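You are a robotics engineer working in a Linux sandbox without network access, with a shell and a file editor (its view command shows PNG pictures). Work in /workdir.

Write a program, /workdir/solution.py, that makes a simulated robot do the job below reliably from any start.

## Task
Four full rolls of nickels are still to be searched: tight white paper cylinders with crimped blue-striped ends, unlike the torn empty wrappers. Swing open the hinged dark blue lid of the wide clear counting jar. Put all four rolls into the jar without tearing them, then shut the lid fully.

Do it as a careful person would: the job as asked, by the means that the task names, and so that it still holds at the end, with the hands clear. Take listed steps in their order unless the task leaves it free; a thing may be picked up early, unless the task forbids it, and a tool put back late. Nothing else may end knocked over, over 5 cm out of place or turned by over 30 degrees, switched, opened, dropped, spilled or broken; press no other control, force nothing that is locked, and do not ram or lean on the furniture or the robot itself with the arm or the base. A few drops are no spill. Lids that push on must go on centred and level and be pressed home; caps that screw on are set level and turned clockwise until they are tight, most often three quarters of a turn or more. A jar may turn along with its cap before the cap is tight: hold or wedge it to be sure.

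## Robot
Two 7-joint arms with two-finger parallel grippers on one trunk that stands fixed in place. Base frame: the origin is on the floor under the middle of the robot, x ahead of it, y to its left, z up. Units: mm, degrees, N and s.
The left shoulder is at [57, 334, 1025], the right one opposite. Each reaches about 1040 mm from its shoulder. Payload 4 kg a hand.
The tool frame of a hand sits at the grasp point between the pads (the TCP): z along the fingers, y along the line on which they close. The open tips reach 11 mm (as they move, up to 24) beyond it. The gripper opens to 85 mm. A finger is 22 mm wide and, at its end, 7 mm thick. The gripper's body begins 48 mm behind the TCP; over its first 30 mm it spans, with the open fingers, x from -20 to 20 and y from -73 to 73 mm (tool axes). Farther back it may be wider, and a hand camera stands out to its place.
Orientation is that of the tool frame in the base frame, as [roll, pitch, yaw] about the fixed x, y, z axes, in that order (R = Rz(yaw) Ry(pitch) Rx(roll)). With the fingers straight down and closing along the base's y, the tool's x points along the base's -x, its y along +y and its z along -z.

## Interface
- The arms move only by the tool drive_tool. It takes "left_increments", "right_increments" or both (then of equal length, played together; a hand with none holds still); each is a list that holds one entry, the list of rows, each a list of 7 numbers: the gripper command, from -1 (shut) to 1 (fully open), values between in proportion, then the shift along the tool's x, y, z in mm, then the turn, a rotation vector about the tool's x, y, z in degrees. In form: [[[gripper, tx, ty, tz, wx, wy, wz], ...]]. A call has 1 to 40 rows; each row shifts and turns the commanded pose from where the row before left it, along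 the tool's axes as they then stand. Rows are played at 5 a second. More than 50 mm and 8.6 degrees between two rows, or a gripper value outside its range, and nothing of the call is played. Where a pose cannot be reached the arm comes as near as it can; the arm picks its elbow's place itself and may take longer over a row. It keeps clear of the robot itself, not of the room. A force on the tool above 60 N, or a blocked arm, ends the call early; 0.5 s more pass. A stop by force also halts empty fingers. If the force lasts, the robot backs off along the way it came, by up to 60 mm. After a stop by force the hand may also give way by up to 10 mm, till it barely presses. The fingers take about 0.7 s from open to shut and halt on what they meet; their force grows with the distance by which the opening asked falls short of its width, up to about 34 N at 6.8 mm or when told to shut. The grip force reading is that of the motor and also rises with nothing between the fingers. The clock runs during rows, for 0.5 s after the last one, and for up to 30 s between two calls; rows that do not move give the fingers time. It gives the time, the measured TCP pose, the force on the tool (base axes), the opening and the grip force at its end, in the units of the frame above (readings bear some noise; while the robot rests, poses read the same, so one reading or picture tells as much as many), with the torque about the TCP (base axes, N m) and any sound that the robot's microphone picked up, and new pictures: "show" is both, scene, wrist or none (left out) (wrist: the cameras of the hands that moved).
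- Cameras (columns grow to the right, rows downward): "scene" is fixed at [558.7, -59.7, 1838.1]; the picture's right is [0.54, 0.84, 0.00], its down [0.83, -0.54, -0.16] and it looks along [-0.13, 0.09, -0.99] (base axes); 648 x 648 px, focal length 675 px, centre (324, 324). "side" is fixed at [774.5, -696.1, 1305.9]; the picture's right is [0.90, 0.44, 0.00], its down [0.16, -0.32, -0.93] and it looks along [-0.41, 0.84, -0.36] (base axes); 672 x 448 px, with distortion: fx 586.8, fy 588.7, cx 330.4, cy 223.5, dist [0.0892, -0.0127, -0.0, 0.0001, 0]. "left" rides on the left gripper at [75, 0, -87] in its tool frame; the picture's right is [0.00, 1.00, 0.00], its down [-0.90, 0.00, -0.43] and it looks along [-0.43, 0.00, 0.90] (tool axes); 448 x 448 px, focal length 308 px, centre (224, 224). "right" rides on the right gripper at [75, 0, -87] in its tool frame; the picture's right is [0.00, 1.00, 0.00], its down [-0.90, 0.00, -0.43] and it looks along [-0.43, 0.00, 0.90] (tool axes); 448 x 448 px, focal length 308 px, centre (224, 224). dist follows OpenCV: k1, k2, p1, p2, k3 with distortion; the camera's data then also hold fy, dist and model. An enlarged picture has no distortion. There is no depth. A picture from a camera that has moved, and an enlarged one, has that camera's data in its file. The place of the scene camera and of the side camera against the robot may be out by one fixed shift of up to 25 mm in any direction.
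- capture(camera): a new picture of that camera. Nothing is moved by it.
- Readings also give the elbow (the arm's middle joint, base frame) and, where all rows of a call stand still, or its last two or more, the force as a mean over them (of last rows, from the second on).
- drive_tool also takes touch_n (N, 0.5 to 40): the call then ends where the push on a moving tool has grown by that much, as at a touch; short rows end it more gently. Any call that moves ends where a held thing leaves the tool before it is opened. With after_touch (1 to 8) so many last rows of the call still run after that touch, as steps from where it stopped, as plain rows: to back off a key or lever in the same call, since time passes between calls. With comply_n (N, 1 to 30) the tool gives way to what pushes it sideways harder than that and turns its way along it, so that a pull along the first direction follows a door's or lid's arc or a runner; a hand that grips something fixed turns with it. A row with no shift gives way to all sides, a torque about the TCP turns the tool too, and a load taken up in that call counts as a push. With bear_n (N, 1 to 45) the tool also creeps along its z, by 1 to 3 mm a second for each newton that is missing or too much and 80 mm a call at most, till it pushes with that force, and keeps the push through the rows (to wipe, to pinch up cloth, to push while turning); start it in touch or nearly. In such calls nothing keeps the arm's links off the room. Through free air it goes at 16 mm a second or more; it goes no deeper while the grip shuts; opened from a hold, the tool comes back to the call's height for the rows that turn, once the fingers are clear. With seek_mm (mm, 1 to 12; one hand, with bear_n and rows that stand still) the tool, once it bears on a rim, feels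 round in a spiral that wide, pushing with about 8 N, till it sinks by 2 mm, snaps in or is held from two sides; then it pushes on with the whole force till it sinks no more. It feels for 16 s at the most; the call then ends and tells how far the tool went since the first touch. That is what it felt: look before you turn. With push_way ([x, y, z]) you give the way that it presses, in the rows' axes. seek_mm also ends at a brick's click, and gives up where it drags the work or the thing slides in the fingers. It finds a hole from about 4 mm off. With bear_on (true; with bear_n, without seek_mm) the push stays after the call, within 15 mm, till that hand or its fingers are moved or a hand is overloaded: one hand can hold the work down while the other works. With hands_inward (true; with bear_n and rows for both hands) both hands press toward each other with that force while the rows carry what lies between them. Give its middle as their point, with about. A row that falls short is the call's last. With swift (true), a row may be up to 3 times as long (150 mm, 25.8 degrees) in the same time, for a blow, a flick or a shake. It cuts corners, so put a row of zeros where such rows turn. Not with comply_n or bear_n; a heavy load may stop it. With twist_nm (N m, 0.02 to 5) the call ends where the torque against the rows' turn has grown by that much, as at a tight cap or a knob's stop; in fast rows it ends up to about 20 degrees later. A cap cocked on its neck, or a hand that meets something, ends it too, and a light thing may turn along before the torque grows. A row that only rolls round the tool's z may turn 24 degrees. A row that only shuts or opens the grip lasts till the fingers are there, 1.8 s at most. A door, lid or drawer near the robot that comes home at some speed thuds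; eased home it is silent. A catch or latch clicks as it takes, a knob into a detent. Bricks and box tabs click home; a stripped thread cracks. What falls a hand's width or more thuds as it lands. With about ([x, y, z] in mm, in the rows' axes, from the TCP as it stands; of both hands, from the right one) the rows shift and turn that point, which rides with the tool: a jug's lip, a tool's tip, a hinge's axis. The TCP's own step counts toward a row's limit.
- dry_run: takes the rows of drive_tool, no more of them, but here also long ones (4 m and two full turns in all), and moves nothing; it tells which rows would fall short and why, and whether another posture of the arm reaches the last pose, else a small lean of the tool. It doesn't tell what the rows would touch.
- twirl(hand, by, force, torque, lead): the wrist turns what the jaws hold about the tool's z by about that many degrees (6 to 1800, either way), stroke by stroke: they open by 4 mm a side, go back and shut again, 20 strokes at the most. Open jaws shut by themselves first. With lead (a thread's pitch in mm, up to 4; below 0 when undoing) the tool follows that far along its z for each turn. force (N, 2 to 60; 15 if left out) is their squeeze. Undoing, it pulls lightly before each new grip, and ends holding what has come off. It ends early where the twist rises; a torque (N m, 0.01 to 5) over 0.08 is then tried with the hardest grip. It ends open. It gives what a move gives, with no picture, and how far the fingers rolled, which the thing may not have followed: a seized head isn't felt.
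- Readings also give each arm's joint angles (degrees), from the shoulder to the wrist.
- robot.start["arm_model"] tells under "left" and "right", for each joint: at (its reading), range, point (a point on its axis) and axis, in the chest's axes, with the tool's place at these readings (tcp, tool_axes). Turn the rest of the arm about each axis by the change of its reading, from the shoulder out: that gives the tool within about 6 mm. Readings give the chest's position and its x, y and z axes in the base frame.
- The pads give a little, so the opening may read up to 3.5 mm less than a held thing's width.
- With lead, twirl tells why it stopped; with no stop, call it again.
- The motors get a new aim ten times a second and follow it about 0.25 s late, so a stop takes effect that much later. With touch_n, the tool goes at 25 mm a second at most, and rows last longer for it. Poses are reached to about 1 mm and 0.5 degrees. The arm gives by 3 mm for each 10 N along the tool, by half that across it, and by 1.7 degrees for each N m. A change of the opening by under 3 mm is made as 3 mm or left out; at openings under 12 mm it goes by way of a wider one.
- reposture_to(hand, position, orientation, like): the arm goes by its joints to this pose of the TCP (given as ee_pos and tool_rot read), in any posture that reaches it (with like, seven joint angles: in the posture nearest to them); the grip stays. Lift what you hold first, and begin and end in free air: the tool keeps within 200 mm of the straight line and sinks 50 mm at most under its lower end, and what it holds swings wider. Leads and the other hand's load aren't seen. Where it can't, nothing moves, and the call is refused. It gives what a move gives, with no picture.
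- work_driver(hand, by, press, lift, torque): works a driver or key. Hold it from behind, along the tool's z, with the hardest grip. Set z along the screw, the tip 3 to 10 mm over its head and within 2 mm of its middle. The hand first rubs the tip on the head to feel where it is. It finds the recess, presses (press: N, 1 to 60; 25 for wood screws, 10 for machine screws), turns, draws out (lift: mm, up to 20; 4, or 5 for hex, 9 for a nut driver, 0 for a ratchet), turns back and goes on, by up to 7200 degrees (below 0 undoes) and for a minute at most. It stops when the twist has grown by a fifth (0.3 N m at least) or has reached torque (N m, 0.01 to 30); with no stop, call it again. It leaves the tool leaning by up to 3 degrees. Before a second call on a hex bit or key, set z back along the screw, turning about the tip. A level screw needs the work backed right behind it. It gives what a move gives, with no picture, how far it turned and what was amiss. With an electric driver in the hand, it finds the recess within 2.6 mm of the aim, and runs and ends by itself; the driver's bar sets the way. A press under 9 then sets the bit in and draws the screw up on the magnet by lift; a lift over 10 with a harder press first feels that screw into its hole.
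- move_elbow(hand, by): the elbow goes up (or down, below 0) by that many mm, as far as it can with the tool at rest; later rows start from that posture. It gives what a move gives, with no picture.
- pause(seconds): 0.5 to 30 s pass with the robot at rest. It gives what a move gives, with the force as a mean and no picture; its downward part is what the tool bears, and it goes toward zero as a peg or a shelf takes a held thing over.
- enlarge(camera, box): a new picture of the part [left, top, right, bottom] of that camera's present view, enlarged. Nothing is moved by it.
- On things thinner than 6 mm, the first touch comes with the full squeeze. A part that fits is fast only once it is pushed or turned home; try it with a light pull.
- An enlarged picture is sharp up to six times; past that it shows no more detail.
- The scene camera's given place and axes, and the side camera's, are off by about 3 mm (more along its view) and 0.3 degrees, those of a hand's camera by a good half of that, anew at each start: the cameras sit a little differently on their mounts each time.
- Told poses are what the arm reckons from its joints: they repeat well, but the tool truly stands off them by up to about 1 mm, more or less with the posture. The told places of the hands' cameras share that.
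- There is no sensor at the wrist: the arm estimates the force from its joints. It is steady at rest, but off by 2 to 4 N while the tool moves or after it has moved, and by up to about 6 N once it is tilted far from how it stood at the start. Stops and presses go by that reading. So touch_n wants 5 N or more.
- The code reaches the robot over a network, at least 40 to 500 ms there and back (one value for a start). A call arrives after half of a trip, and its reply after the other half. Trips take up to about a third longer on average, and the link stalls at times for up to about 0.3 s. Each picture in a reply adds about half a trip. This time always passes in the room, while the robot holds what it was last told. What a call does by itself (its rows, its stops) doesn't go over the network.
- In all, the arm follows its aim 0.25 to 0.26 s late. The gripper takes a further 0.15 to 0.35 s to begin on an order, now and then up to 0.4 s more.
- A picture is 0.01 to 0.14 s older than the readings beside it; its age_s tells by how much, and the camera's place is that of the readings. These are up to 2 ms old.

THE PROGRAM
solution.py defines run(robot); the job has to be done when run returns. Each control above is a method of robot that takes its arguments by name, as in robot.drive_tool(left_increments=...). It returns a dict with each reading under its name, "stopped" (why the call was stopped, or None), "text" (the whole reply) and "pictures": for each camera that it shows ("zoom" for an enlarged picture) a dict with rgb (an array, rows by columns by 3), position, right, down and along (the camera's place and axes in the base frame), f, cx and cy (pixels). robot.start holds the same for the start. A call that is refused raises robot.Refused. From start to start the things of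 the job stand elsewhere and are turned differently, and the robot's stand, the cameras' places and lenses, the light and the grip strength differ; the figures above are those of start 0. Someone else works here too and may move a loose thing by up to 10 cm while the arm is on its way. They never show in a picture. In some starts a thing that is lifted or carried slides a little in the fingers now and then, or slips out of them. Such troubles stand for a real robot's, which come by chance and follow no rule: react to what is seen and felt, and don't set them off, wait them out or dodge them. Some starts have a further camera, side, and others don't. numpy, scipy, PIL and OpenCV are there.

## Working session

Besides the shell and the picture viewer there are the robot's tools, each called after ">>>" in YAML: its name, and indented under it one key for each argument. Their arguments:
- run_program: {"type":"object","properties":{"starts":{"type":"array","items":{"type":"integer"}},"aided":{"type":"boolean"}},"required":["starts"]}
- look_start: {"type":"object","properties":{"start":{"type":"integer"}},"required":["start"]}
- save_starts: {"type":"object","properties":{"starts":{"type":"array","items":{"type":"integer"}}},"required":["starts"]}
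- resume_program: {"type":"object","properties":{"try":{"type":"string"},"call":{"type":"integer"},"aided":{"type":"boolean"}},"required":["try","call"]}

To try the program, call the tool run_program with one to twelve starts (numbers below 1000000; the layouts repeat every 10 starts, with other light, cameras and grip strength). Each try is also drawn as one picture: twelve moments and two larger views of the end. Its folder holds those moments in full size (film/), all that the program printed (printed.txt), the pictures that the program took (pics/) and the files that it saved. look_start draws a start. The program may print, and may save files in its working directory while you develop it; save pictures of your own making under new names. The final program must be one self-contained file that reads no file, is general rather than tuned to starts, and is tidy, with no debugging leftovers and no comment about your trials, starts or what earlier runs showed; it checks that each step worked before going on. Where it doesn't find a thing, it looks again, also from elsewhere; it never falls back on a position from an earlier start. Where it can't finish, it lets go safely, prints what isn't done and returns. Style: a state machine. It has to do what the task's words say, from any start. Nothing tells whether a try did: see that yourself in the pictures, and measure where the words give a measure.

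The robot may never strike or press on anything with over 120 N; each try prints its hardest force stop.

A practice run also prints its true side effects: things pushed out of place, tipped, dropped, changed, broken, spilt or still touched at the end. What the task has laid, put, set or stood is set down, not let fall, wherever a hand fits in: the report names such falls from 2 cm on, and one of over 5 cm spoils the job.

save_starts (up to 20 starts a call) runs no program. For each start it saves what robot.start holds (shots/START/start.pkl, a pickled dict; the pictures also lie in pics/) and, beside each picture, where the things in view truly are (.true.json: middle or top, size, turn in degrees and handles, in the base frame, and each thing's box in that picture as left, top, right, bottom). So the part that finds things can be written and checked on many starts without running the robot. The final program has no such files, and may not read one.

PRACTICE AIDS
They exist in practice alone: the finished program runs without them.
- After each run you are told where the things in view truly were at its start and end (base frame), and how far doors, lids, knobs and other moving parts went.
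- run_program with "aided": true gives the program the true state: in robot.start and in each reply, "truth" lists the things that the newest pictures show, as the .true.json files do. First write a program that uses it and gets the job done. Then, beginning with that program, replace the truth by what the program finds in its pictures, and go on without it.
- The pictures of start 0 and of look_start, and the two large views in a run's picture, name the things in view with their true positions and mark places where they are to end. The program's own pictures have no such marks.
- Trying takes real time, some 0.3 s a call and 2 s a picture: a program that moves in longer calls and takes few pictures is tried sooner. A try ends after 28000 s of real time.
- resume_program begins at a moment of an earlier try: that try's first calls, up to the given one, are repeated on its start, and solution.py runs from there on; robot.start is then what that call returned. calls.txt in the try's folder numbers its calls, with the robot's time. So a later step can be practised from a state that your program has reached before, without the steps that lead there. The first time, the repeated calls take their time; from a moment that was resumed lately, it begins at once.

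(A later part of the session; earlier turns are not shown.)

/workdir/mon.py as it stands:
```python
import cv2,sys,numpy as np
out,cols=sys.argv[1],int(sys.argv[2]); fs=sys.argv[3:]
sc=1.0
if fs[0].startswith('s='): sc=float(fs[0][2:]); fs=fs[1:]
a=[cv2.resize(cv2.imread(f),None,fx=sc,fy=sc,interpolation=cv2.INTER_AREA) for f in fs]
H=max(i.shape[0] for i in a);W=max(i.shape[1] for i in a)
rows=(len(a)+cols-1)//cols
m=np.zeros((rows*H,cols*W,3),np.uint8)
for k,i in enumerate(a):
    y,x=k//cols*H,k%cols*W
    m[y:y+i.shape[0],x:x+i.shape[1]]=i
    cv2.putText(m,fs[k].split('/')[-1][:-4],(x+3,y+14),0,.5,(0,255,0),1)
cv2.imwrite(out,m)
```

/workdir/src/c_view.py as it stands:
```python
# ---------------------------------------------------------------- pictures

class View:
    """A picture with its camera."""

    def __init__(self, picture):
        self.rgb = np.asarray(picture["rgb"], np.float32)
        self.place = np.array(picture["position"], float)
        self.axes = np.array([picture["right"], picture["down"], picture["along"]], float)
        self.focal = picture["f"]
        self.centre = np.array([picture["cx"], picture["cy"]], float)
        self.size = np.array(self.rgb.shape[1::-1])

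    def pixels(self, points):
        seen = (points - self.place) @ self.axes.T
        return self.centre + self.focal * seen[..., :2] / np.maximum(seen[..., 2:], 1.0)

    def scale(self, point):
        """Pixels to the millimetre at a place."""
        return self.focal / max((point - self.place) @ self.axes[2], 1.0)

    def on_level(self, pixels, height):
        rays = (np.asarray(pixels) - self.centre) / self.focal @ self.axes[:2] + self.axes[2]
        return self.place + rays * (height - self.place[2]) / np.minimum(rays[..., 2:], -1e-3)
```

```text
start 6: the program ran to its end; ended at 329 s after 188 calls; force stops 0; side effects: none; picture: runs/011_start6/film.png
truly, at the start (base frame, mm): counting jar lid middle [521.0, -186.0, 897.0], turned to -0.0 degrees (shut 0.0, open 110.0); nickel roll middle [660.0, -19.0, 774.0], turned -90.0 degrees; counting jar middle [520.0, -187.0, 825.0], turned 130.0 degrees; nickel roll middle [665.0, 91.0, 774.0], turned -90.0 degrees; nickel roll middle [530.0, -20.0, 800.0], turned -90.0 degrees; nickel roll middle [530.0, 100.0, 800.0], turned -90.0 degrees; jar reset button middle [497.0, -206.0, 904.0], slid to -0.0 (shut 0.0, open 2.0); crimped wrapper end middle [530.0, -20.0, 833.0], turned -90.0 degrees; crimped wrapper end middle [530.0, 100.0, 833.0], turned -90.0 degrees
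truly, at the end (base frame, mm): counting jar lid middle [515.0, -192.0, 897.0], turned to -0.0 degrees (shut 0.0, open 110.0); nickel roll middle [514.0, -215.0, 804.0], turned -18.0 degrees; counting jar middle [514.0, -193.0, 825.0], turned 129.0 degrees; nickel roll middle [493.0, -191.0, 804.0], turned -90.0 degrees; nickel roll middle [537.0, -195.0, 804.0], turned -30.0 degrees; nickel roll middle [517.0, -172.0, 804.0], turned -2.0 degrees; jar reset button middle [491.0, -212.0, 904.0], slid to -0.0 (shut 0.0, open 2.0); left coin feeler middle [522.0, -201.0, 895.0], slid to -0.0 (shut 0.0, open 5.0); right coin feeler middle [507.0, -184.0, 895.0], slid to -0.0 (shut 0.0, open 5.0)
truly, parts that move: counting jar lid turns from 0 (shut) to 110 (open) degrees: -0 at the start, -0 to 110 on the way, -0 at the end; jar reset button slides from 0 (shut) to 2 (open) mm: -0 at the start, -0 to -0 on the way, -0 at the end; left coin feeler slides from 0 (shut) to 5 (open) mm: -0 at the start, -0 to -0 on the way, -0 at the end; right coin feeler slides from 0 (shut) to 5 (open) mm: -0 at the start, -0 to -0 on the way, -0 at the end
e [([537.0, -195.0, 804.0], 0)]
decide
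choose_roll
take_roll
   held off [-0.5  1.2  1.2] tilt 1 1 w 22.8
put_in_jar
   held off [-2.6  0.6  0.4] tilt 0 0 w 22.8
   jar [ 514. -193.  760.] 39.0 110.0 0
  lowered None [-1.5 -0.7 -0.3] [ 0.2 -0.2  0.8]
   held off [-2.1  0.9  0.2] tilt 0 0 w 22.8
inspect_jar
   jar [ 514. -193.  760.] 39.0 110.0 0
   inside [([537.0, -195.0, 804.0], 0), ([517.0, -172.0, 804.0], 0)]
decide
choose_roll
take_roll
   held off [-1.2  0.7  1.1] tilt 90 90 w 22.8
stand_up
   held off [-1.8 -0.9  0.9] tilt 1 0 w 22.8
   STOP 108 stopped in row 13 (right hand): the force on the tool changed by as much as was asked; the commanded pose now lies on the row's line, as far along as the tool got
  stood stopped in row 13 (right hand): the force on the tool changed by as much as was asked; the commanded pose now lies on the row's line, as far along as the tool got [-2.8  2.2  0.6] -0.6
choose_roll
take_roll
   held off [ 0.7 -1.1  0.7] tilt 0 0 w 22.8
put_in_jar
   held off [-0.1  0.5  0.5] tilt 0 0 w 22.8
   jar [ 514. -193.  760.] 39.0 110.0 0
  lowered None [-1.9 -0.2 -1.1] [0.9 0.5 0.8]
   held off [0.  0.8 0.7] tilt 1 0 w 22.8
inspect_jar
   jar [ 514. -193.  760.] 39.0 110.0 0
   inside [([493.0, -191.0, 804.0], 0), ([537.0, -195.0, 804.0], 0), ([517.0, -172.0, 804.0], 0)]
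decide
choose_roll
take_roll
   held off [-0.9  0.3  0.6] tilt 90 90 w 23.2
stand_up
   held off [-3.8  0.4  0.6] tilt 1 0 w 23.2
   STOP 148 stopped in row 14 (right hand): the force on the tool changed by as much as was asked; the commanded pose now lies on the row's line, as far along as the tool got
  stood stopped in row 14 (right hand): the force on the tool changed by as much as was asked; the commanded pose now lies on the row's line, as far along as the tool got [ 0.1 -2.   1.6] -2.0
choose_roll
take_roll
   held off [0.5 0.4 1.3] tilt 0 0 w 22.8
put_in_jar
   held off [0.9 0.5 1.1] tilt 0 0 w 22.8
   jar [ 514. -193.  760.] 39.0 110.0 0
  lowered None [-1.6 -0.1  0.1] [ 0.3  1.3 -0.1]
   held off [0.9 0.4 0.6] tilt 0 0 w 22.8
inspect_jar
   jar [ 514. -193.  760.] 39.0 110.0 0
   inside [([514.0, -215.0, 804.0], 0), ([493.0, -191.0, 804.0], 0), ([537.0, -195.0, 804.0], 0), ([517.0, -172.0, 804.0], 0)]
decide
shut_lid
inspect_jar
   jar [ 514. -193.  760.] 39.0 -0.0 0
   inside [([514.0, -215.0, 804.0], 0), ([493.0, -191.0, 804.0], 0), ([537.0, -195.0, 804.0], 0), ([517.0, -172.0, 804.0], 0)]
decide
finish
All four rolls are in the jar and its lid is shut.

start 7: the program crashed; ended at 261 s after 162 calls; force stops 0; side effects: roll is still touched; roll/cap is still touched; picture: runs/011_start7/film.png
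truly, at the start (base frame, mm): counting jar lid middle [508.0, -67.0, 897.0], turned to -0.0 degrees (shut 0.0, open 110.0); nickel roll middle [710.0, 31.0, 774.0], turned -90.0 degrees; counting jar middle [507.0, -67.0, 825.0], turned 118.0 degrees; nickel roll middle [715.0, 141.0, 774.0], turned -90.0 degrees; nickel roll middle [580.0, 30.0, 800.0], turned -90.0 degrees; nickel roll middle [580.0, 150.0, 800.0], turned -90.0 degrees; jar reset button middle [480.0, -81.0, 904.0], slid to -0.0 (shut 0.0, open 2.0); crimped wrapper end middle [580.0, 150.0, 833.0], turned -90.0 degrees
truly, at the end (base frame, mm): counting jar lid middle [433.0, -106.0, 947.0], turned to 110.0 degrees (shut 0.0, open 110.0); nickel roll middle [499.0, -90.0, 804.0], turned 164.0 degrees; counting jar middle [506.0, -68.0, 825.0], turned 118.0 degrees; nickel roll middle [485.0, -61.0, 952.0], turned -91.0 degrees; nickel roll middle [527.0, -74.0, 804.0], turned -45.0 degrees; nickel roll middle [512.0, -47.0, 804.0], turned -36.0 degrees; crimped wrapper end middle [485.0, -61.0, 985.0], turned -91.0 degrees; left coin feeler middle [441.0, -115.0, 946.0], slid to -0.0 (shut 0.0, open 5.0); jar reset button middle [437.0, -104.0, 915.0], slid to -0.0 (shut 0.0, open 2.0); crimped wrapper end middle [512.0, -47.0, 837.0], turned -36.0 degrees; crimped wrapper end middle [499.0, -90.0, 837.0], turned 164.0 degrees; crimped wrapper end middle [527.0, -74.0, 837.0], turned -45.0 degrees; nickel middle [730.0, -240.0, 765.0], turned -90.0 degrees; nickel middle [730.0, -267.0, 765.0], turned -40.0 degrees; nickel middle [758.0, -240.0, 765.0], turned 60.0 degrees; coin tray middle [745.0, -270.0, 773.0], turned -90.0 degrees
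truly, parts that move: counting jar lid turns from 0 (shut) to 110 (open) degrees: -0 at the start, -0 to 110 on the way, 110 at the end; jar reset button slides from 0 (shut) to 2 (open) mm: -0 at the start, -0 to -0 on the way, -0 at the end; right coin feeler slides from 0 (shut) to 5 (open) mm: -0 at the start, -0 to -0 on the way, -0 at the end; left coin feeler slides from 0 (shut) to 5 (open) mm: -0 at the start, -0 to -0 on the way, -0 at the end
90 w 23.2
stand_up
   held off [ 0.6 -0.2  1.8] tilt 0 0 w 23.2
   STOP 105 stopped in row 11 (left hand): the force on the tool changed by as much as was asked; the commanded pose now lies on the row's line, as far along as the tool got
  stood stopped in row 11 (left hand): the force on the tool changed by as much as was asked; the commanded pose now lies on the row's line, as far along as the tool got [-2.7  1.5  2.2] 1.3
choose_roll
take_roll
   held off [-0.6  0.2  0.5] tilt 0 0 w 22.8
put_in_jar
   held off [-0.3  1.  -0. ] tilt 0 0 w 22.8
   jar [506. -68. 760.] 28.0 110.0 0
  lowered None [-0.4  0.  -1. ] [-0.  -0.5  1.5]
   held off [-0.5  0.1  0.3] tilt 0 0 w 22.8
inspect_jar
   jar [506. -68. 760.] 28.0 110.0 0
   inside [([499.0, -90.0, 804.0], 0), ([527.0, -74.0, 804.0], 0), ([512.0, -47.0, 804.0], 0)]
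decide
choose_roll
take_roll
   held off [-0.2  0.4  1.4] tilt 90 90 w 22.8
stand_up
   held off [ 0.8 -0.4 -0.2] tilt 1 0 w 22.8
   STOP 148 stopped in row 13 (right hand): the force on the tool changed by as much as was asked; the commanded pose now lies on the row's line, as far along as the tool got
  stood stopped in row 13 (right hand): the force on the tool changed by as much as was asked; the commanded pose now lies on the row's line, as far along as the tool got [ 2.3  0.4 -1.8] 0.8
choose_roll
take_roll
   held off [ 0.3 -1.   0.6] tilt 0 0 w 23.6
put_in_jar
solution.py:992: RuntimeWarning: invalid value encountered in arccos
  print('   held off',((t['centre']-c.middle)@axes_of(h.pose)).round(1),'tilt',t['tilt'],round(np.degrees(np.arccos(c.axis[2]))),'w',h.width)
Traceback (most recent call last):
  File "solution.py", line 995, in run
    JOB=Job(Proxy(robot)); JOB.run()
                           ~~~~~~~^^
  File "solution.py", line 712, in run
    state = state()
  File "solution.py", line 911, in put_in_jar
    fit_held(view, hand)
    ~~~~~~~~^^^^^^^^^^^^
  File "solution.py", line 992, in fit_held
    print('   held off',((t['centre']-c.middle)@axes_of(h.pose)).round(1),'tilt',t['tilt'],round(np.degrees(np.arccos(c.axis[2]))),'w',h.width)
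                                                                                           ~~~~~^^^^^^^^^^^^^^^^^^^^^^^^^^^^^^^^^^
ValueError: cannot convert float NaN to integer

start 8: the program ran to its end; ended at 314 s after 180 calls; force stops 0; side effects: none; picture: runs/011_start8/film.png
truly, at the start (base frame, mm): counting jar lid middle [536.0, -217.0, 897.0], turned to -0.0 degrees (shut 0.0, open 110.0); nickel roll middle [660.0, 31.0, 774.0], turned -90.0 degrees; counting jar middle [536.0, -218.0, 825.0], turned 173.0 degrees; nickel roll middle [665.0, 141.0, 774.0], turned -90.0 degrees; nickel roll middle [530.0, 30.0, 800.0], turned -90.0 degrees; nickel roll middle [530.0, 150.0, 800.0], turned -90.0 degrees; crimped wrapper end middle [530.0, 150.0, 833.0], turned -90.0 degrees; crimped wrapper end middle [530.0, 30.0, 833.0], turned -90.0 degrees; jar reset button middle [533.0, -248.0, 904.0], slid to -0.0 (shut 0.0, open 2.0); crimped wrapper end middle [627.0, 31.0, 774.0], turned -90.0 degrees; crimped wrapper end middle [632.0, 141.0, 774.0], turned -90.0 degrees
truly, at the end (base frame, mm): counting jar lid middle [534.0, -223.0, 897.0], turned to -0.0 degrees (shut 0.0, open 110.0); nickel roll middle [548.0, -242.0, 804.0], turned 25.0 degrees; counting jar middle [534.0, -224.0, 825.0], turned 175.0 degrees; nickel roll middle [515.0, -239.0, 804.0], turned -45.0 degrees; nickel roll middle [552.0, -211.0, 804.0], turned -45.0 degrees; nickel roll middle [520.0, -207.0, 804.0], turned -17.0 degrees; jar reset button middle [531.0, -254.0, 904.0], slid to -0.0 (shut 0.0, open 2.0); right coin feeler middle [522.0, -223.0, 895.0], slid to -0.0 (shut 0.0, open 5.0); left coin feeler middle [545.0, -225.0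, 895.0], slid to -0.0 (shut 0.0, open 5.0); crimped wrapper end middle [515.0, -239.0, 837.0], turned -45.0 degrees
truly, parts that move: counting jar lid turns from 0 (shut) to 110 (open) degrees: -0 at the start, -0 to 110 on the way, -0 at the end; jar reset button slides from 0 (shut) to 2 (open) mm: -0 at the start, -0 to -0 on the way, -0 at the end; right coin feeler slides from 0 (shut) to 5 (open) mm: -0 at the start, -0 to -0 on the way, -0 at the end; left coin feeler slides from 0 (shut) to 5 (open) mm: -0 at the start, -0 to -0 on the way, -0 at the end
de [([552.0, -211.0, 804.0], 0)]
decide
choose_roll
take_roll
   held off [-0.1  0.   0.4] tilt 0 0 w 22.9
put_in_jar
   held off [0.4 0.5 0.6] tilt 0 0 w 22.9
   jar [ 534. -224.  760.] 85.0 110.0 0
  lowered None [-0.8  1.2 -0.7] [ 1.  -0.6  0.5]
   held off [-0.4 -0.2  0.4] tilt 0 0 w 22.9
inspect_jar
   jar [ 534. -224.  760.] 85.0 110.0 0
   inside [([552.0, -211.0, 804.0], 0), ([520.0, -207.0, 804.0], 0)]
decide
choose_roll
take_roll
   held off [-1.1  0.6  0.8] tilt 90 90 w 22.9
stand_up
   held off [-1.  0.  0.] tilt 0 0 w 22.9
   STOP 105 stopped in row 13 (right hand): the force on the tool changed by as much as was asked; the commanded pose now lies on the row's line, as far along as the tool got
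  stood stopped in row 13 (right hand): the force on the tool changed by as much as was asked; the commanded pose now lies on the row's line, as far along as the tool got [-1.7  1.8  1.1] -0.4
choose_roll
take_roll
   held off [-0.7  0.   1.6] tilt 1 0 w 22.9
put_in_jar
   held off [ 0.1 -0.6  1.6] tilt 0 0 w 22.9
   jar [ 534. -224.  760.] 85.0 110.0 0
  lowered None [-0.1 -0.1 -1.6] [-0.3  0.7 -0.8]
   held off [-0.5 -0.1  1.4] tilt 0 0 w 22.9
inspect_jar
   jar [ 534. -224.  760.] 85.0 110.0 0
   inside [([515.0, -239.0, 804.0], 0), ([552.0, -211.0, 804.0], 0), ([520.0, -207.0, 804.0], 0)]
decide
choose_roll
take_roll
   held off [-0.9  0.2  1.1] tilt 90 90 w 23.1
stand_up
   held off [-0.9 -0.3  0.3] tilt 0 0 w 23.1
   STOP 142 stopped in row 12 (right hand): the force on the tool changed by as much as was asked; the commanded pose now lies on the row's line, as far along as the tool got
  stood stopped in row 12 (right hand): the force on the tool changed by as much as was asked; the commanded pose now lies on the row's line, as far along as the tool got [-1.3  1.2  1.7] 0.1
choose_roll
take_roll
   held off [0.2 0.  0.7] tilt 0 0 w 22.9
put_in_jar
   held off [0.2 0.5 0.6] tilt 0 0 w 22.9
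   jar [ 534. -224.  760.] 85.0 110.0 0
  lowered None [1.4 0.1 0.1] [-1.9  0.6  0.5]
   held off [-0.2 -0.5  0.5] tilt 0 0 w 22.9
inspect_jar
   jar [ 534. -224.  760.] 85.0 110.0 0
   inside [([548.0, -242.0, 804.0], 0), ([515.0, -239.0, 804.0], 0), ([552.0, -211.0, 804.0], 0), ([520.0, -207.0, 804.0], 0)]
decide
shut_lid
inspect_jar
   jar [ 534. -224.  760.] 85.0 -0.0 0
   inside [([548.0, -242.0, 804.0], 0), ([515.0, -239.0, 804.0], 0), ([552.0, -211.0, 804.0], 0), ([520.0, -207.0, 804.0], 0)]
decide
finish
All four rolls are in the jar and its lid is shut.

start 9: the program ran to its end; ended at 328 s after 198 calls; force stops 0; side effects: none; picture: runs/011_start9/film.png
truly, at the start (base frame, mm): counting jar lid middle [487.0, -18.0, 897.0], turned to -0.0 degrees (shut 0.0, open 110.0); nickel roll middle [660.0, 81.0, 774.0], turned -90.0 degrees; counting jar middle [488.0, -19.0, 825.0], turned -146.0 degrees; nickel roll middle [665.0, 191.0, 774.0], turned -90.0 degrees; nickel roll middle [530.0, 80.0, 800.0], turned -90.0 degrees; nickel roll middle [530.0, 200.0, 800.0], turned -90.0 degrees; jar reset button middle [505.0, -44.0, 904.0], slid to -0.0 (shut 0.0, open 2.0); crimped wrapper end middle [530.0, 200.0, 833.0], turned -90.0 degrees; crimped wrapper end middle [530.0, 80.0, 833.0], turned -90.0 degrees
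truly, at the end (base frame, mm): counting jar lid middle [488.0, -19.0, 897.0], turned to -0.0 degrees (shut 0.0, open 110.0); nickel roll middle [484.0, -45.0, 804.0], turned 28.0 degrees; counting jar middle [488.0, -20.0, 825.0], turned -146.0 degrees; nickel roll middle [465.0, -16.0, 804.0], turned 135.0 degrees; nickel roll middle [511.0, -23.0, 804.0], turned -163.0 degrees; nickel roll middle [493.0, 4.0, 804.0], turned -43.0 degrees
truly, parts that move: counting jar lid turns from 0 (shut) to 110 (open) degrees: -0 at the start, -0 to 110 on the way, -0 at the end; jar reset button slides from 0 (shut) to 2 (open) mm: -0 at the start, -0 to -0 on the way, -0 at the end; left coin feeler slides from 0 (shut) to 5 (open) mm: -0 at the start, -0 to -0 on the way, -0 at the end; right coin feeler slides from 0 (shut) to 5 (open) mm: -0 at the start, -0 to -0 on the way, -0 at the end
ilt 90 90 w 22.8
stand_up
   held off [-1.3 -0.1  1.4] tilt 0 0 w 22.8
   STOP 101 stopped in row 13 (right hand): the force on the tool changed by as much as was asked; the commanded pose now lies on the row's line, as far along as the tool got
  stood stopped in row 13 (right hand): the force on the tool changed by as much as was asked; the commanded pose now lies on the row's line, as far along as the tool got [0.9 0.8 0.4] 0.7
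choose_roll
take_roll
   held off [0.4 0.6 1.3] tilt 0 0 w 22.8
put_in_jar
   held off [-0.3  0.2  0.7] tilt 1 0 w 22.8
   jar [488. -20. 760.] -236.0 110.0 0
  lowered None [ 1.3 -1.3 -1. ] [ 0.6 -0.5  1.2]
   held off [0.2 0.4 1.3] tilt 0 0 w 22.8
inspect_jar
   jar [488. -20. 760.] -236.0 110.0 0
   inside [([465.0, -16.0, 804.0], 0), ([511.0, -23.0, 804.0], 0), ([493.0, 4.0, 804.0], 0)]
decide
choose_roll
take_roll
   held off [-1.4 -0.2  1.2] tilt 90 90 w 23.1
stand_up
   held off [-1.6 -0.4  0.9] tilt 0 0 w 23.1
   STOP 141 stopped in row 13 (right hand): the force on the tool changed by as much as was asked; the commanded pose now lies on the row's line, as far along as the tool got
  stood stopped in row 13 (right hand): the force on the tool changed by as much as was asked; the commanded pose now lies on the row's line, as far along as the tool got [ 1.7 -2.1 -0.4] -0.4
choose_roll
take_roll
   held off [ 0.9 -0.7  0.6] tilt 0 0 w 23.1
put_in_jar
   STOP 155 stopped in row 8 (right hand): the held thing left the tool; the commanded pose is now the measured one
  setback: the right hand was stopped: stopped in row 8 (right hand): the held thing left the tool; the commanded pose is now the measured one
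recover
inspect_jar
   jar [488. -20. 760.] -236.0 110.0 0
   inside [([465.0, -16.0, 804.0], 0), ([511.0, -23.0, 804.0], 0), ([493.0, 4.0, 804.0], 0)]
decide
choose_roll
take_roll
   held off [ 0.2 -0.5  1. ] tilt 0 0 w 22.8
put_in_jar
   held off [ 0.9 -0.3  3.7] tilt 1 0 w 22.8
   jar [488. -20. 760.] -236.0 110.0 0
  lowered None [ 0.  -0.2 -0.7] [-0.6 -1.8 -1.4]
   held off [0.7 0.7 3.5] tilt 1 0 w 22.8
inspect_jar
   jar [488. -20. 760.] -236.0 110.0 0
   inside [([484.0, -45.0, 804.0], 0), ([465.0, -16.0, 804.0], 0), ([511.0, -23.0, 804.0], 0), ([493.0, 4.0, 804.0], 0)]
decide
shut_lid
inspect_jar
   jar [488. -20. 760.] -236.0 -0.0 0
   inside [([484.0, -45.0, 804.0], 0), ([465.0, -16.0, 804.0], 0), ([511.0, -23.0, 804.0], 0), ([493.0, 4.0, 804.0], 0)]
decide
finish
All four rolls are in the jar and its lid is shut.
```

```bash
cd /workdir; for s in 1 2 5 6 9; do echo == $s; grep -E '^ +(swing|sw )' runs/011_start$s/printed.txt | sed 's/\.0\b//g' | cut -c1-110; done; for s in 3 4 7 8; do grep swing runs/011_start$s/printed.txt; done; tail -22 runs/011_start3/calls.txt | head -12 | tr '\n' ';'
```

```text
== 1
  swing right 40 90 0 0 1
   sw 4 [([444, -138, 825], -162, 0)] [(5.2, [462, -193, 893])] 38.4 [-0.5 -0.  -0.3]
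   sw 8 [([444, -138, 825], -162, 0)] [(17.1, [462, -193, 893])] 35.6 [ 0.2 -0.8  0.1]
   sw 12 [([445, -141, 827], -162, 2)] [(24.7, [464, -198, 892])] 29.6 [ 0.1  0.4 -0.2]
   sw 16 [([446, -145, 829], -162, 4)] [(30.9, [466, -205, 892])] 26.8 [ 0.2 -0.4 -0.6]
   sw 20 [([447, -146, 829], -162, 5)] [(41.8, [466, -206, 892])] 24 [-0.4  0.7  0.2]
   sw 24 [([448, -149, 831], -162, 7)] [(48.6, [468, -211, 891])] 24 [-0.1 -0.9 -0. ]
   sw 28 [([449, -152, 833], -162, 10)] [(54.3, [470, -217, 889])] 24 [-0.1  0.2  0.5]
   sw 32 [([451, -157, 835], -162, 14)] [(55.8, [473, -227, 887])] 24 [ 0.4 -0.2 -0. ]
   sw 36 [([453, -165, 838], -162, 21)] [(53.7, [477, -240, 881])] 24 [0.  0.  0.1]
   sw 40 [([455, -169, 840], -162, 24)] [(52, [480, -246, 878])] 24 [ 0.6 -0.4 -0.1]
== 2
  swing right 40 90 -60 0 -1
   sw 4 [([455, -255, 825], 80, 0)] [(5.4, [398, -244, 893])] 38 [0.  0.4 0.1]
   sw 8 [([455, -255, 825], 80, 0)] [(16.6, [398, -244, 893])] 35.2 [ 0.6 -0.8 -0.2]
   sw 12 [([453, -254, 827], 80, 2)] [(25, [394, -243, 892])] 32.5 [-0.3  0.1  0.5]
   sw 16 [([449, -253, 829], 80, 4)] [(32.1, [387, -242, 892])] 25.2 [ 0.  -0.2  0. ]
   sw 20 [([447, -253, 829], 80, 5)] [(41.5, [385, -241, 891])] 25.2 [ 0.3 -0.1  0. ]
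   sw 24 [([445, -253, 831], 79, 7)] [(48, [380, -240, 891])] 25.2 [ 0.2  0.4 -0.1]
   sw 28 [([440, -253, 833], 79, 11)] [(51.9, [371, -241, 889])] 25.2 [-0.1 -0.1 -0.4]
   sw 32 [([435, -253, 835], 79, 15)] [(55.1, [363, -242, 886])] 25.2 [-0.6  0.4 -0.3]
   sw 36 [([428, -253, 838], 80, 20)] [(54.4, [351, -240, 882])] 25.2 [0.5 0.2 0.1]
   sw 40 [([424, -253, 839], 80, 23)] [(53.1, [345, -241, 879])] 25.2 [ 0.2 -0.4  0.7]
== 5
  swing left 35 90 25 25 1
   sw 4 [([487, -32, 825], 165, 0)] [(5.7, [472, -88, 893])] 38.1 [ 0.3 -0.1  0. ]
   sw 8 [([487, -33, 825], 165, 1)] [(15.9, [472, -90, 893])] 35.1 [-0.1  0.3  0.2]
   sw 12 [([486, -38, 827], 166, 3)] [(23.8, [471, -97, 892])] 31.1 [ 0.1 -0.3  0.2]
   sw 16 [([485, -41, 828], 166, 4)] [(32.7, [471, -102, 892])] 27.4 [-0.2 -0.  -0.4]
   sw 20 [([485, -38, 825], 166, 0)] [(51.8, [471, -94, 893])] 24.4 [-0.3 -0.6  0.4]
   sw 24 [([485, -38, 825], 166, 0)] [(62.5, [471, -94, 893])] 24.4 [0.8 0.8 0.1]
   sw 28 [([485, -38, 825], 166, 0)] [(74.9, [471, -94, 893])] 24.4 [-1.1 -0.6 -1. ]
   sw 32 [([485, -38, 825], 166, 0)] [(86.4, [471, -94, 893])] 24.4 [0.1 0.5 0.8]
   sw 36 [([485, -38, 825], 166, 0)] [(102.2, [471, -94, 893])] 24.4 [ 0.3 -0.3 -0.2]
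   sw 40 [([485, -38, 825], 166, 0)] [(106.8, [471, -94, 893])] 24.4 [-0.1  0.  -0.4]
== 6
  swing left 35 90 25 25 1
   sw 4 [([520, -187, 825], 130, 0)] [(5.4, [475, -224, 893])] 38 [-0.1  0.3  0.2]
   sw 8 [([519, -188, 826], 130, 1)] [(15, [473, -226, 893])] 34.8 [ 0.3 -0.3 -0.1]
   sw 12 [([513, -194, 825], 130, 0)] [(24.1, [469, -231, 893])] 32 [ 0.6 -0.2 -0.8]
   sw 16 [([511, -195, 826], 130, 1)] [(33.8, [466, -233, 892])] 26 [-0.5  0.8  1.2]
   sw 20 [([510, -197, 828], 130, 3)] [(40.7, [463, -237, 892])] 26 [ 0.7 -0.8 -1. ]
   sw 24 [([508, -197, 829], 130, 4)] [(50.1, [460, -238, 892])] 26 [-0.8  0.4  1.5]
   sw 28 [([505, -201, 832], 130, 9)] [(51.9, [453, -244, 890])] 26 [ 0.4  0.3 -0.7]
   sw 32 [([501, -204, 834], 130, 13)] [(55, [446, -251, 888])] 26 [-0.4 -1.2  0.8]
   sw 36 [([493, -211, 838], 130, 20)] [(50.2, [433, -260, 882])] 26 [ 0.5  1.2 -1. ]
   sw 40 [([490, -213, 839], 130, 23)] [(50, [429, -264, 879])] 26 [-0.4 -0.6  0.3]
== 9
  swing right 40 90 0 0 1
   sw 4 [([488, -19, 825], -146, 0)] [(5.6, [520, -67, 893])] 38.1 [0.  0.6 0. ]
   sw 8 [([488, -19, 825], -146, 0)] [(17.1, [521, -68, 893])] 35.2 [ 0.3 -0.   0.1]
   sw 12 [([489, -21, 826], -146, 2)] [(26.8, [523, -71, 892])] 30.8 [-0.4 -0.1  0.1]
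   sw 16 [([488, -20, 825], -146, 0)] [(41, [521, -68, 893])] 27.5 [ 0.2  0.3 -0.3]
   sw 20 [([488, -20, 825], -146, 0)] [(53.2, [521, -68, 893])] 24.8 [-0.7  0.4 -0.7]
   sw 24 [([488, -20, 825], -146, 0)] [(66, [521, -68, 893])] 24.8 [ 0.6 -0.7  0.9]
   sw 28 [([488, -20, 825], -146, 0)] [(77.3, [521, -68, 893])] 24.8 [-0.6  0.3  0. ]
   sw 32 [([488, -20, 825], -146, 0)] [(90.2, [521, -68, 893])] 24.8 [ 0.   0.6 -0.1]
   sw 36 [([488, -20, 825], -146, 0)] [(105.9, [521, -68, 893])] 24.8 [ 0.6 -0.7  0.5]
   sw 40 [([488, -20, 825], -146, 0)] [(109.7, [521, -68, 893])] 24.8 [-0.8 -0.2 -0.3]
  swing right 35 90 0 0 -1
  swing right 35 90 25 0 -1
  swing left 40 90 25 0 1
  swing right 35 90 25 0 1
162 295.9 s drive_tool;163 297.4 s drive_tool;164 298.7 s drive_tool;165 299.9 s drive_tool;166 301.1 s drive_tool;167 302.4 s drive_tool;168 303.5 s drive_tool;169 304.6 s drive_tool;170 305.9 s drive_tool;171 307.1 s drive_tool;172 308.2 s drive_tool;173 309.3 s drive_tool;
```

```bash
cd /workdir; python3 - <<'E'
import pickle,glob,numpy as np
np.set_printoptions(suppress=True,precision=1)
for f in sorted(glob.glob('runs/011_start3/view_*'))[-4:]:
    d=pickle.load(open(f,'rb')); print(f,d['hand'],d['pose'])
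E
sed -n 152,163p runs/011_start3/calls.txt | tr '\n' ';'; echo; sed -n 174,182p runs/011_start5/calls.txt | tr '\n' ';'; ls runs/011_start5/view_17*;  ls runs/011_start3/film; python3 mon.py v/z.png 3 s=0.8 $(ls runs/011_start3/film/*.png | tail -3)
```

```text
runs/011_start3/view_152_take_roll.pkl right [572.4  31.1 892.6 -11.9   0.1 180. ]
runs/011_start3/view_153_take_roll.pkl right [572.4  31.1 892.6 -11.9   0.1 180. ]
runs/011_start3/view_157_take_roll.pkl right [591.8  30.7 798.2 -12.4  -0.2 179.9]
runs/011_start3/view_159_take_roll.pkl right [590.6  30.8 829.1 -12.    0.  179.9]
152 281.4 s capture;153 281.8 s enlarge;154 284.2 s drive_tool;155 287.3 s drive_tool;156 289.1 s drive_tool;157 289.3 s capture;158 291.7 s drive_tool;159 291.9 s capture;160 293.2 s drive_tool;161 294.4 s drive_tool;162 295.9 s drive_tool;163 297.4 s drive_tool;
174 297.9 s drive_tool;175 299.1 s drive_tool;176 299.2 s capture;177 302.0 s drive_tool;178 303.6 s drive_tool;179 311.7 s drive_tool;180 314.1 s drive_tool;181 317.1 s drive_tool;182 320.4 s drive_tool;runs/011_start5/view_170_inspect_jar.pkl
runs/011_start5/view_171_inspect_jar.pkl
runs/011_start5/view_176_shut_lid.pkl
00_0s.png
01_23s.png
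02_41s.png
03_49s.png
04_57s.png
05_79s.png
06_100s.png
07_132s.png
08_167s.png
09_211s.png
10_255s.png
11_321s.png
```

View /workdir/v/z.png

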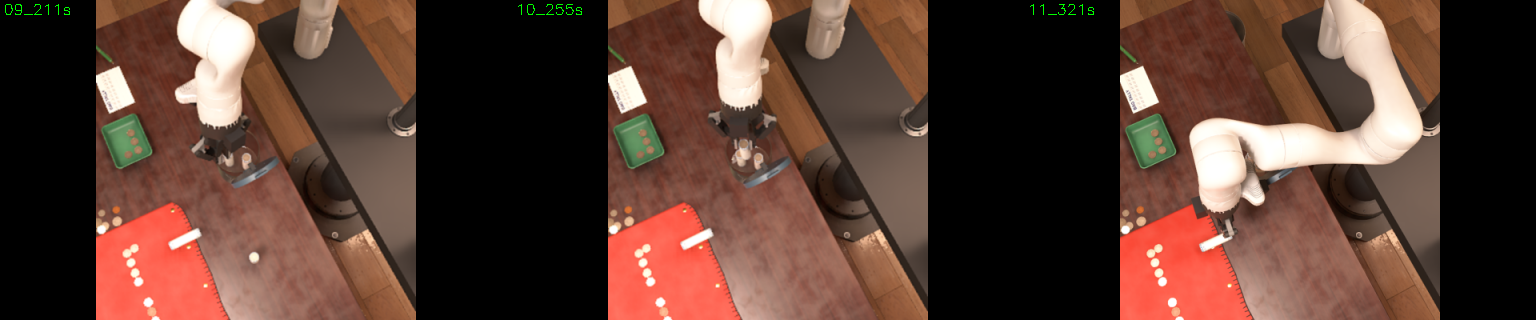

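```bash
cd /workdir; cat src/a_geometry.py src/b_planning.py src/c_view.py src/d_hand.py > solution.py; cat >> solution.py <<'E'
def run(robot):
    print(list(robot.start))
    robot.start.setdefault('arm_model',None)
    r=robot.pause(seconds=0.5); print(r['text'][-700:])
    print(robot.dry_run(right_increments=[[[-0.65,-10,0,-49,0,0,0],[-0.65,0,0,0,0,0,60],[-0.65,0,0,0,0,0,-120]]])['text'])
    r=robot.drive_tool(right_increments=[[[-0.65,-2,0,-10,0,0,0]]*5]); print(r['text'][-900:])
E
```

```text
(no output)
```

>>> resume_program:
  try: "011_start3"
  call: 159

```text
start 3: the program ran to its end; ended at 294 s after 3 calls; force stops 0; side effects: roll is still touched; picture: runs/012_start3/film.png
truly, at the start (base frame, mm): counting jar lid middle [408.0, -88.0, 897.0], turned to -0.0 degrees (shut 0.0, open 110.0); nickel roll middle [610.0, 31.0, 774.0], turned -90.0 degrees; counting jar middle [408.0, -87.0, 825.0], turned 6.0 degrees; nickel roll middle [615.0, 141.0, 774.0], turned -90.0 degrees; nickel roll middle [480.0, 30.0, 800.0], turned -90.0 degrees; nickel roll middle [480.0, 150.0, 800.0], turned -90.0 degrees; jar reset button middle [405.0, -57.0, 904.0], slid to -0.0 (shut 0.0, open 2.0); crimped wrapper end middle [480.0, 30.0, 833.0], turned -90.0 degrees; crimped wrapper end middle [480.0, 150.0, 833.0], turned -90.0 degrees; crimped wrapper end middle [577.0, 31.0, 774.0], turned -90.0 degrees; nickel middle [630.0, -240.0, 765.0], turned -90.0 degrees; nickel middle [630.0, -267.0, 765.0], turned -40.0 degrees; coin tray middle [645.0, -270.0, 773.0], turned -90.0 degrees; nickel middle [658.0, -240.0, 765.0], turned 60.0 degrees; nickel middle [630.0, -294.0, 765.0], turned 10.0 degrees
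truly, at the end (base frame, mm): counting jar lid middle [399.0, -4.0, 947.0], turned to 110.0 degrees (shut 0.0, open 110.0); nickel roll middle [609.0, 31.0, 805.0], turned -90.0 degrees; counting jar middle [408.0, -86.0, 825.0], turned 6.0 degrees; nickel roll middle [423.0, -68.0, 804.0], turned -19.0 degrees; nickel roll middle [390.0, -71.0, 804.0], turned -107.0 degrees; nickel roll middle [426.0, -100.0, 804.0], turned -135.0 degrees; crimped wrapper end middle [576.0, 31.0, 806.0], turned -90.0 degrees; nickel middle [733.0, -6.0, 763.0], turned -80.0 degrees; nickel middle [753.0, 23.0, 763.0], turned -60.0 degrees; nickel middle [753.0, 49.0, 763.0], turned -110.0 degrees; nickel middle [754.0, -3.0, 763.0], turned -90.0 degrees; nickel middle [753.0, 72.0, 763.0], turned -90.0 degrees; crimped wrapper end middle [423.0, -68.0, 837.0], turned -19.0 degrees; nickel middle [749.0, 127.0, 763.0], turned -85.0 degrees; quarter middle [748.0, -88.0, 761.0], turned 74.0 degrees; nickel middle [749.0, 150.0, 763.0], turned -75.0 degrees
truly, parts that move: counting jar lid turns from 0 (shut) to 110 (open) degrees: -0 at the start, -0 to 110 on the way, 110 at the end; jar reset button slides from 0 (shut) to 2 (open) mm: -0 at the start, -0 to -0 on the way, -0 at the end
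['stopped', 'text', 'clock', 'left_ee_pos', 'left_tool_rot', 'left_ft_force', 'left_moment', 'left_grip_width', 'left_grip_force', 'left_joint angles', 'left_elbow', 'right_ee_pos', 'right_tool_rot', 'right_ft_force', 'right_moment', 'right_grip_width', 'right_grip_force', 'right_joint angles', 'right_elbow', 'chest position', 'chest axes', 'taken', 'pictures', 'arm_model']

left_tool_rot: [179.7, -0.1, -0.1]
left_ft_force: [1.0, -0.5, -1.5]
left_mean force: [0.99, -0.5, -1.5]
left_moment: [0.09, -0.34, 0.0]
left_grip_width: 85.3
left_grip_force: 0.0
left_joint angles: [-7.0, 0.0, 25.9, 86.5, -0.3, 93.5, 33.1]
left_elbow: [61.7, 335.9, 1446.0]
right_ee_pos: [590.8, 30.7, 829.0]
right_tool_rot: [180.0, 12.0, 179.9]
right_ft_force: [0.3, 1.0, -3.6]
right_mean force: [0.32, 0.99, -3.59]
right_moment: [-0.17, 0.05, 0.03]
right_grip_width: 22.7
right_grip_force: 18.5
right_joint angles: [69.4, 83.3, 101.5, 73.4, -87.8, 90.9, -175.2]
right_elbow: [220.0, 57.1, 1068.1]
chest position: [-0.3, -0.0, 1024.9]
chest axes: [[1.0, 0.0, 0.0], [0.0, 1.0, 0.0], [0.0, 0.0, 1.0]]
right hand would fall short: row 1, 2, 3 (row 1: joint 7 at its end (1 is at the shoulder); short by 49.0 mm and 0.0 degrees; another posture of the arm reaches the last pose)
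clock: 294.4
left_ee_pos: [329.4, 500.1, 1155.1]
left_tool_rot: [179.7, -0.1, -0.1]
left_ft_force: [1.0, -0.5, -1.5]
left_moment: [0.1, -0.33, -0.01]
left_grip_width: 85.3
left_grip_force: 0.0
left_joint angles: [-7.0, 0.0, 25.9, 86.5, -0.3, 93.5, 33.1]
left_elbow: [61.7, 335.9, 1446.0]
right_ee_pos: [591.3, 30.9, 830.0]
right_tool_rot: [180.0, 12.0, 179.9]
right_ft_force: [0.3, 0.0, -2.7]
right_moment: [-0.01, 0.14, 0.09]
right_grip_width: 22.7
right_grip_force: 18.2
right_joint angles: [69.1, 84.4, 103.5, 73.2, -89.4, 92.6, -175.3]
right_elbow: [221.9, 57.0, 1059.9]
right hand out of reach, approached as far as the arm can: row 1 (row 1: joint 7 at its end (1 is at the shoulder); short by 9.0 mm and 0.0 degrees)
right joints allow a turn about the tool's z of: [0.0, -350.0]
chest position: [-0.3, -0.0, 1024.9]
chest axes: [[1.0, 0.0, 0.0], [0.0, 1.0, 0.0], [0.0, 0.0, 1.0]]
```

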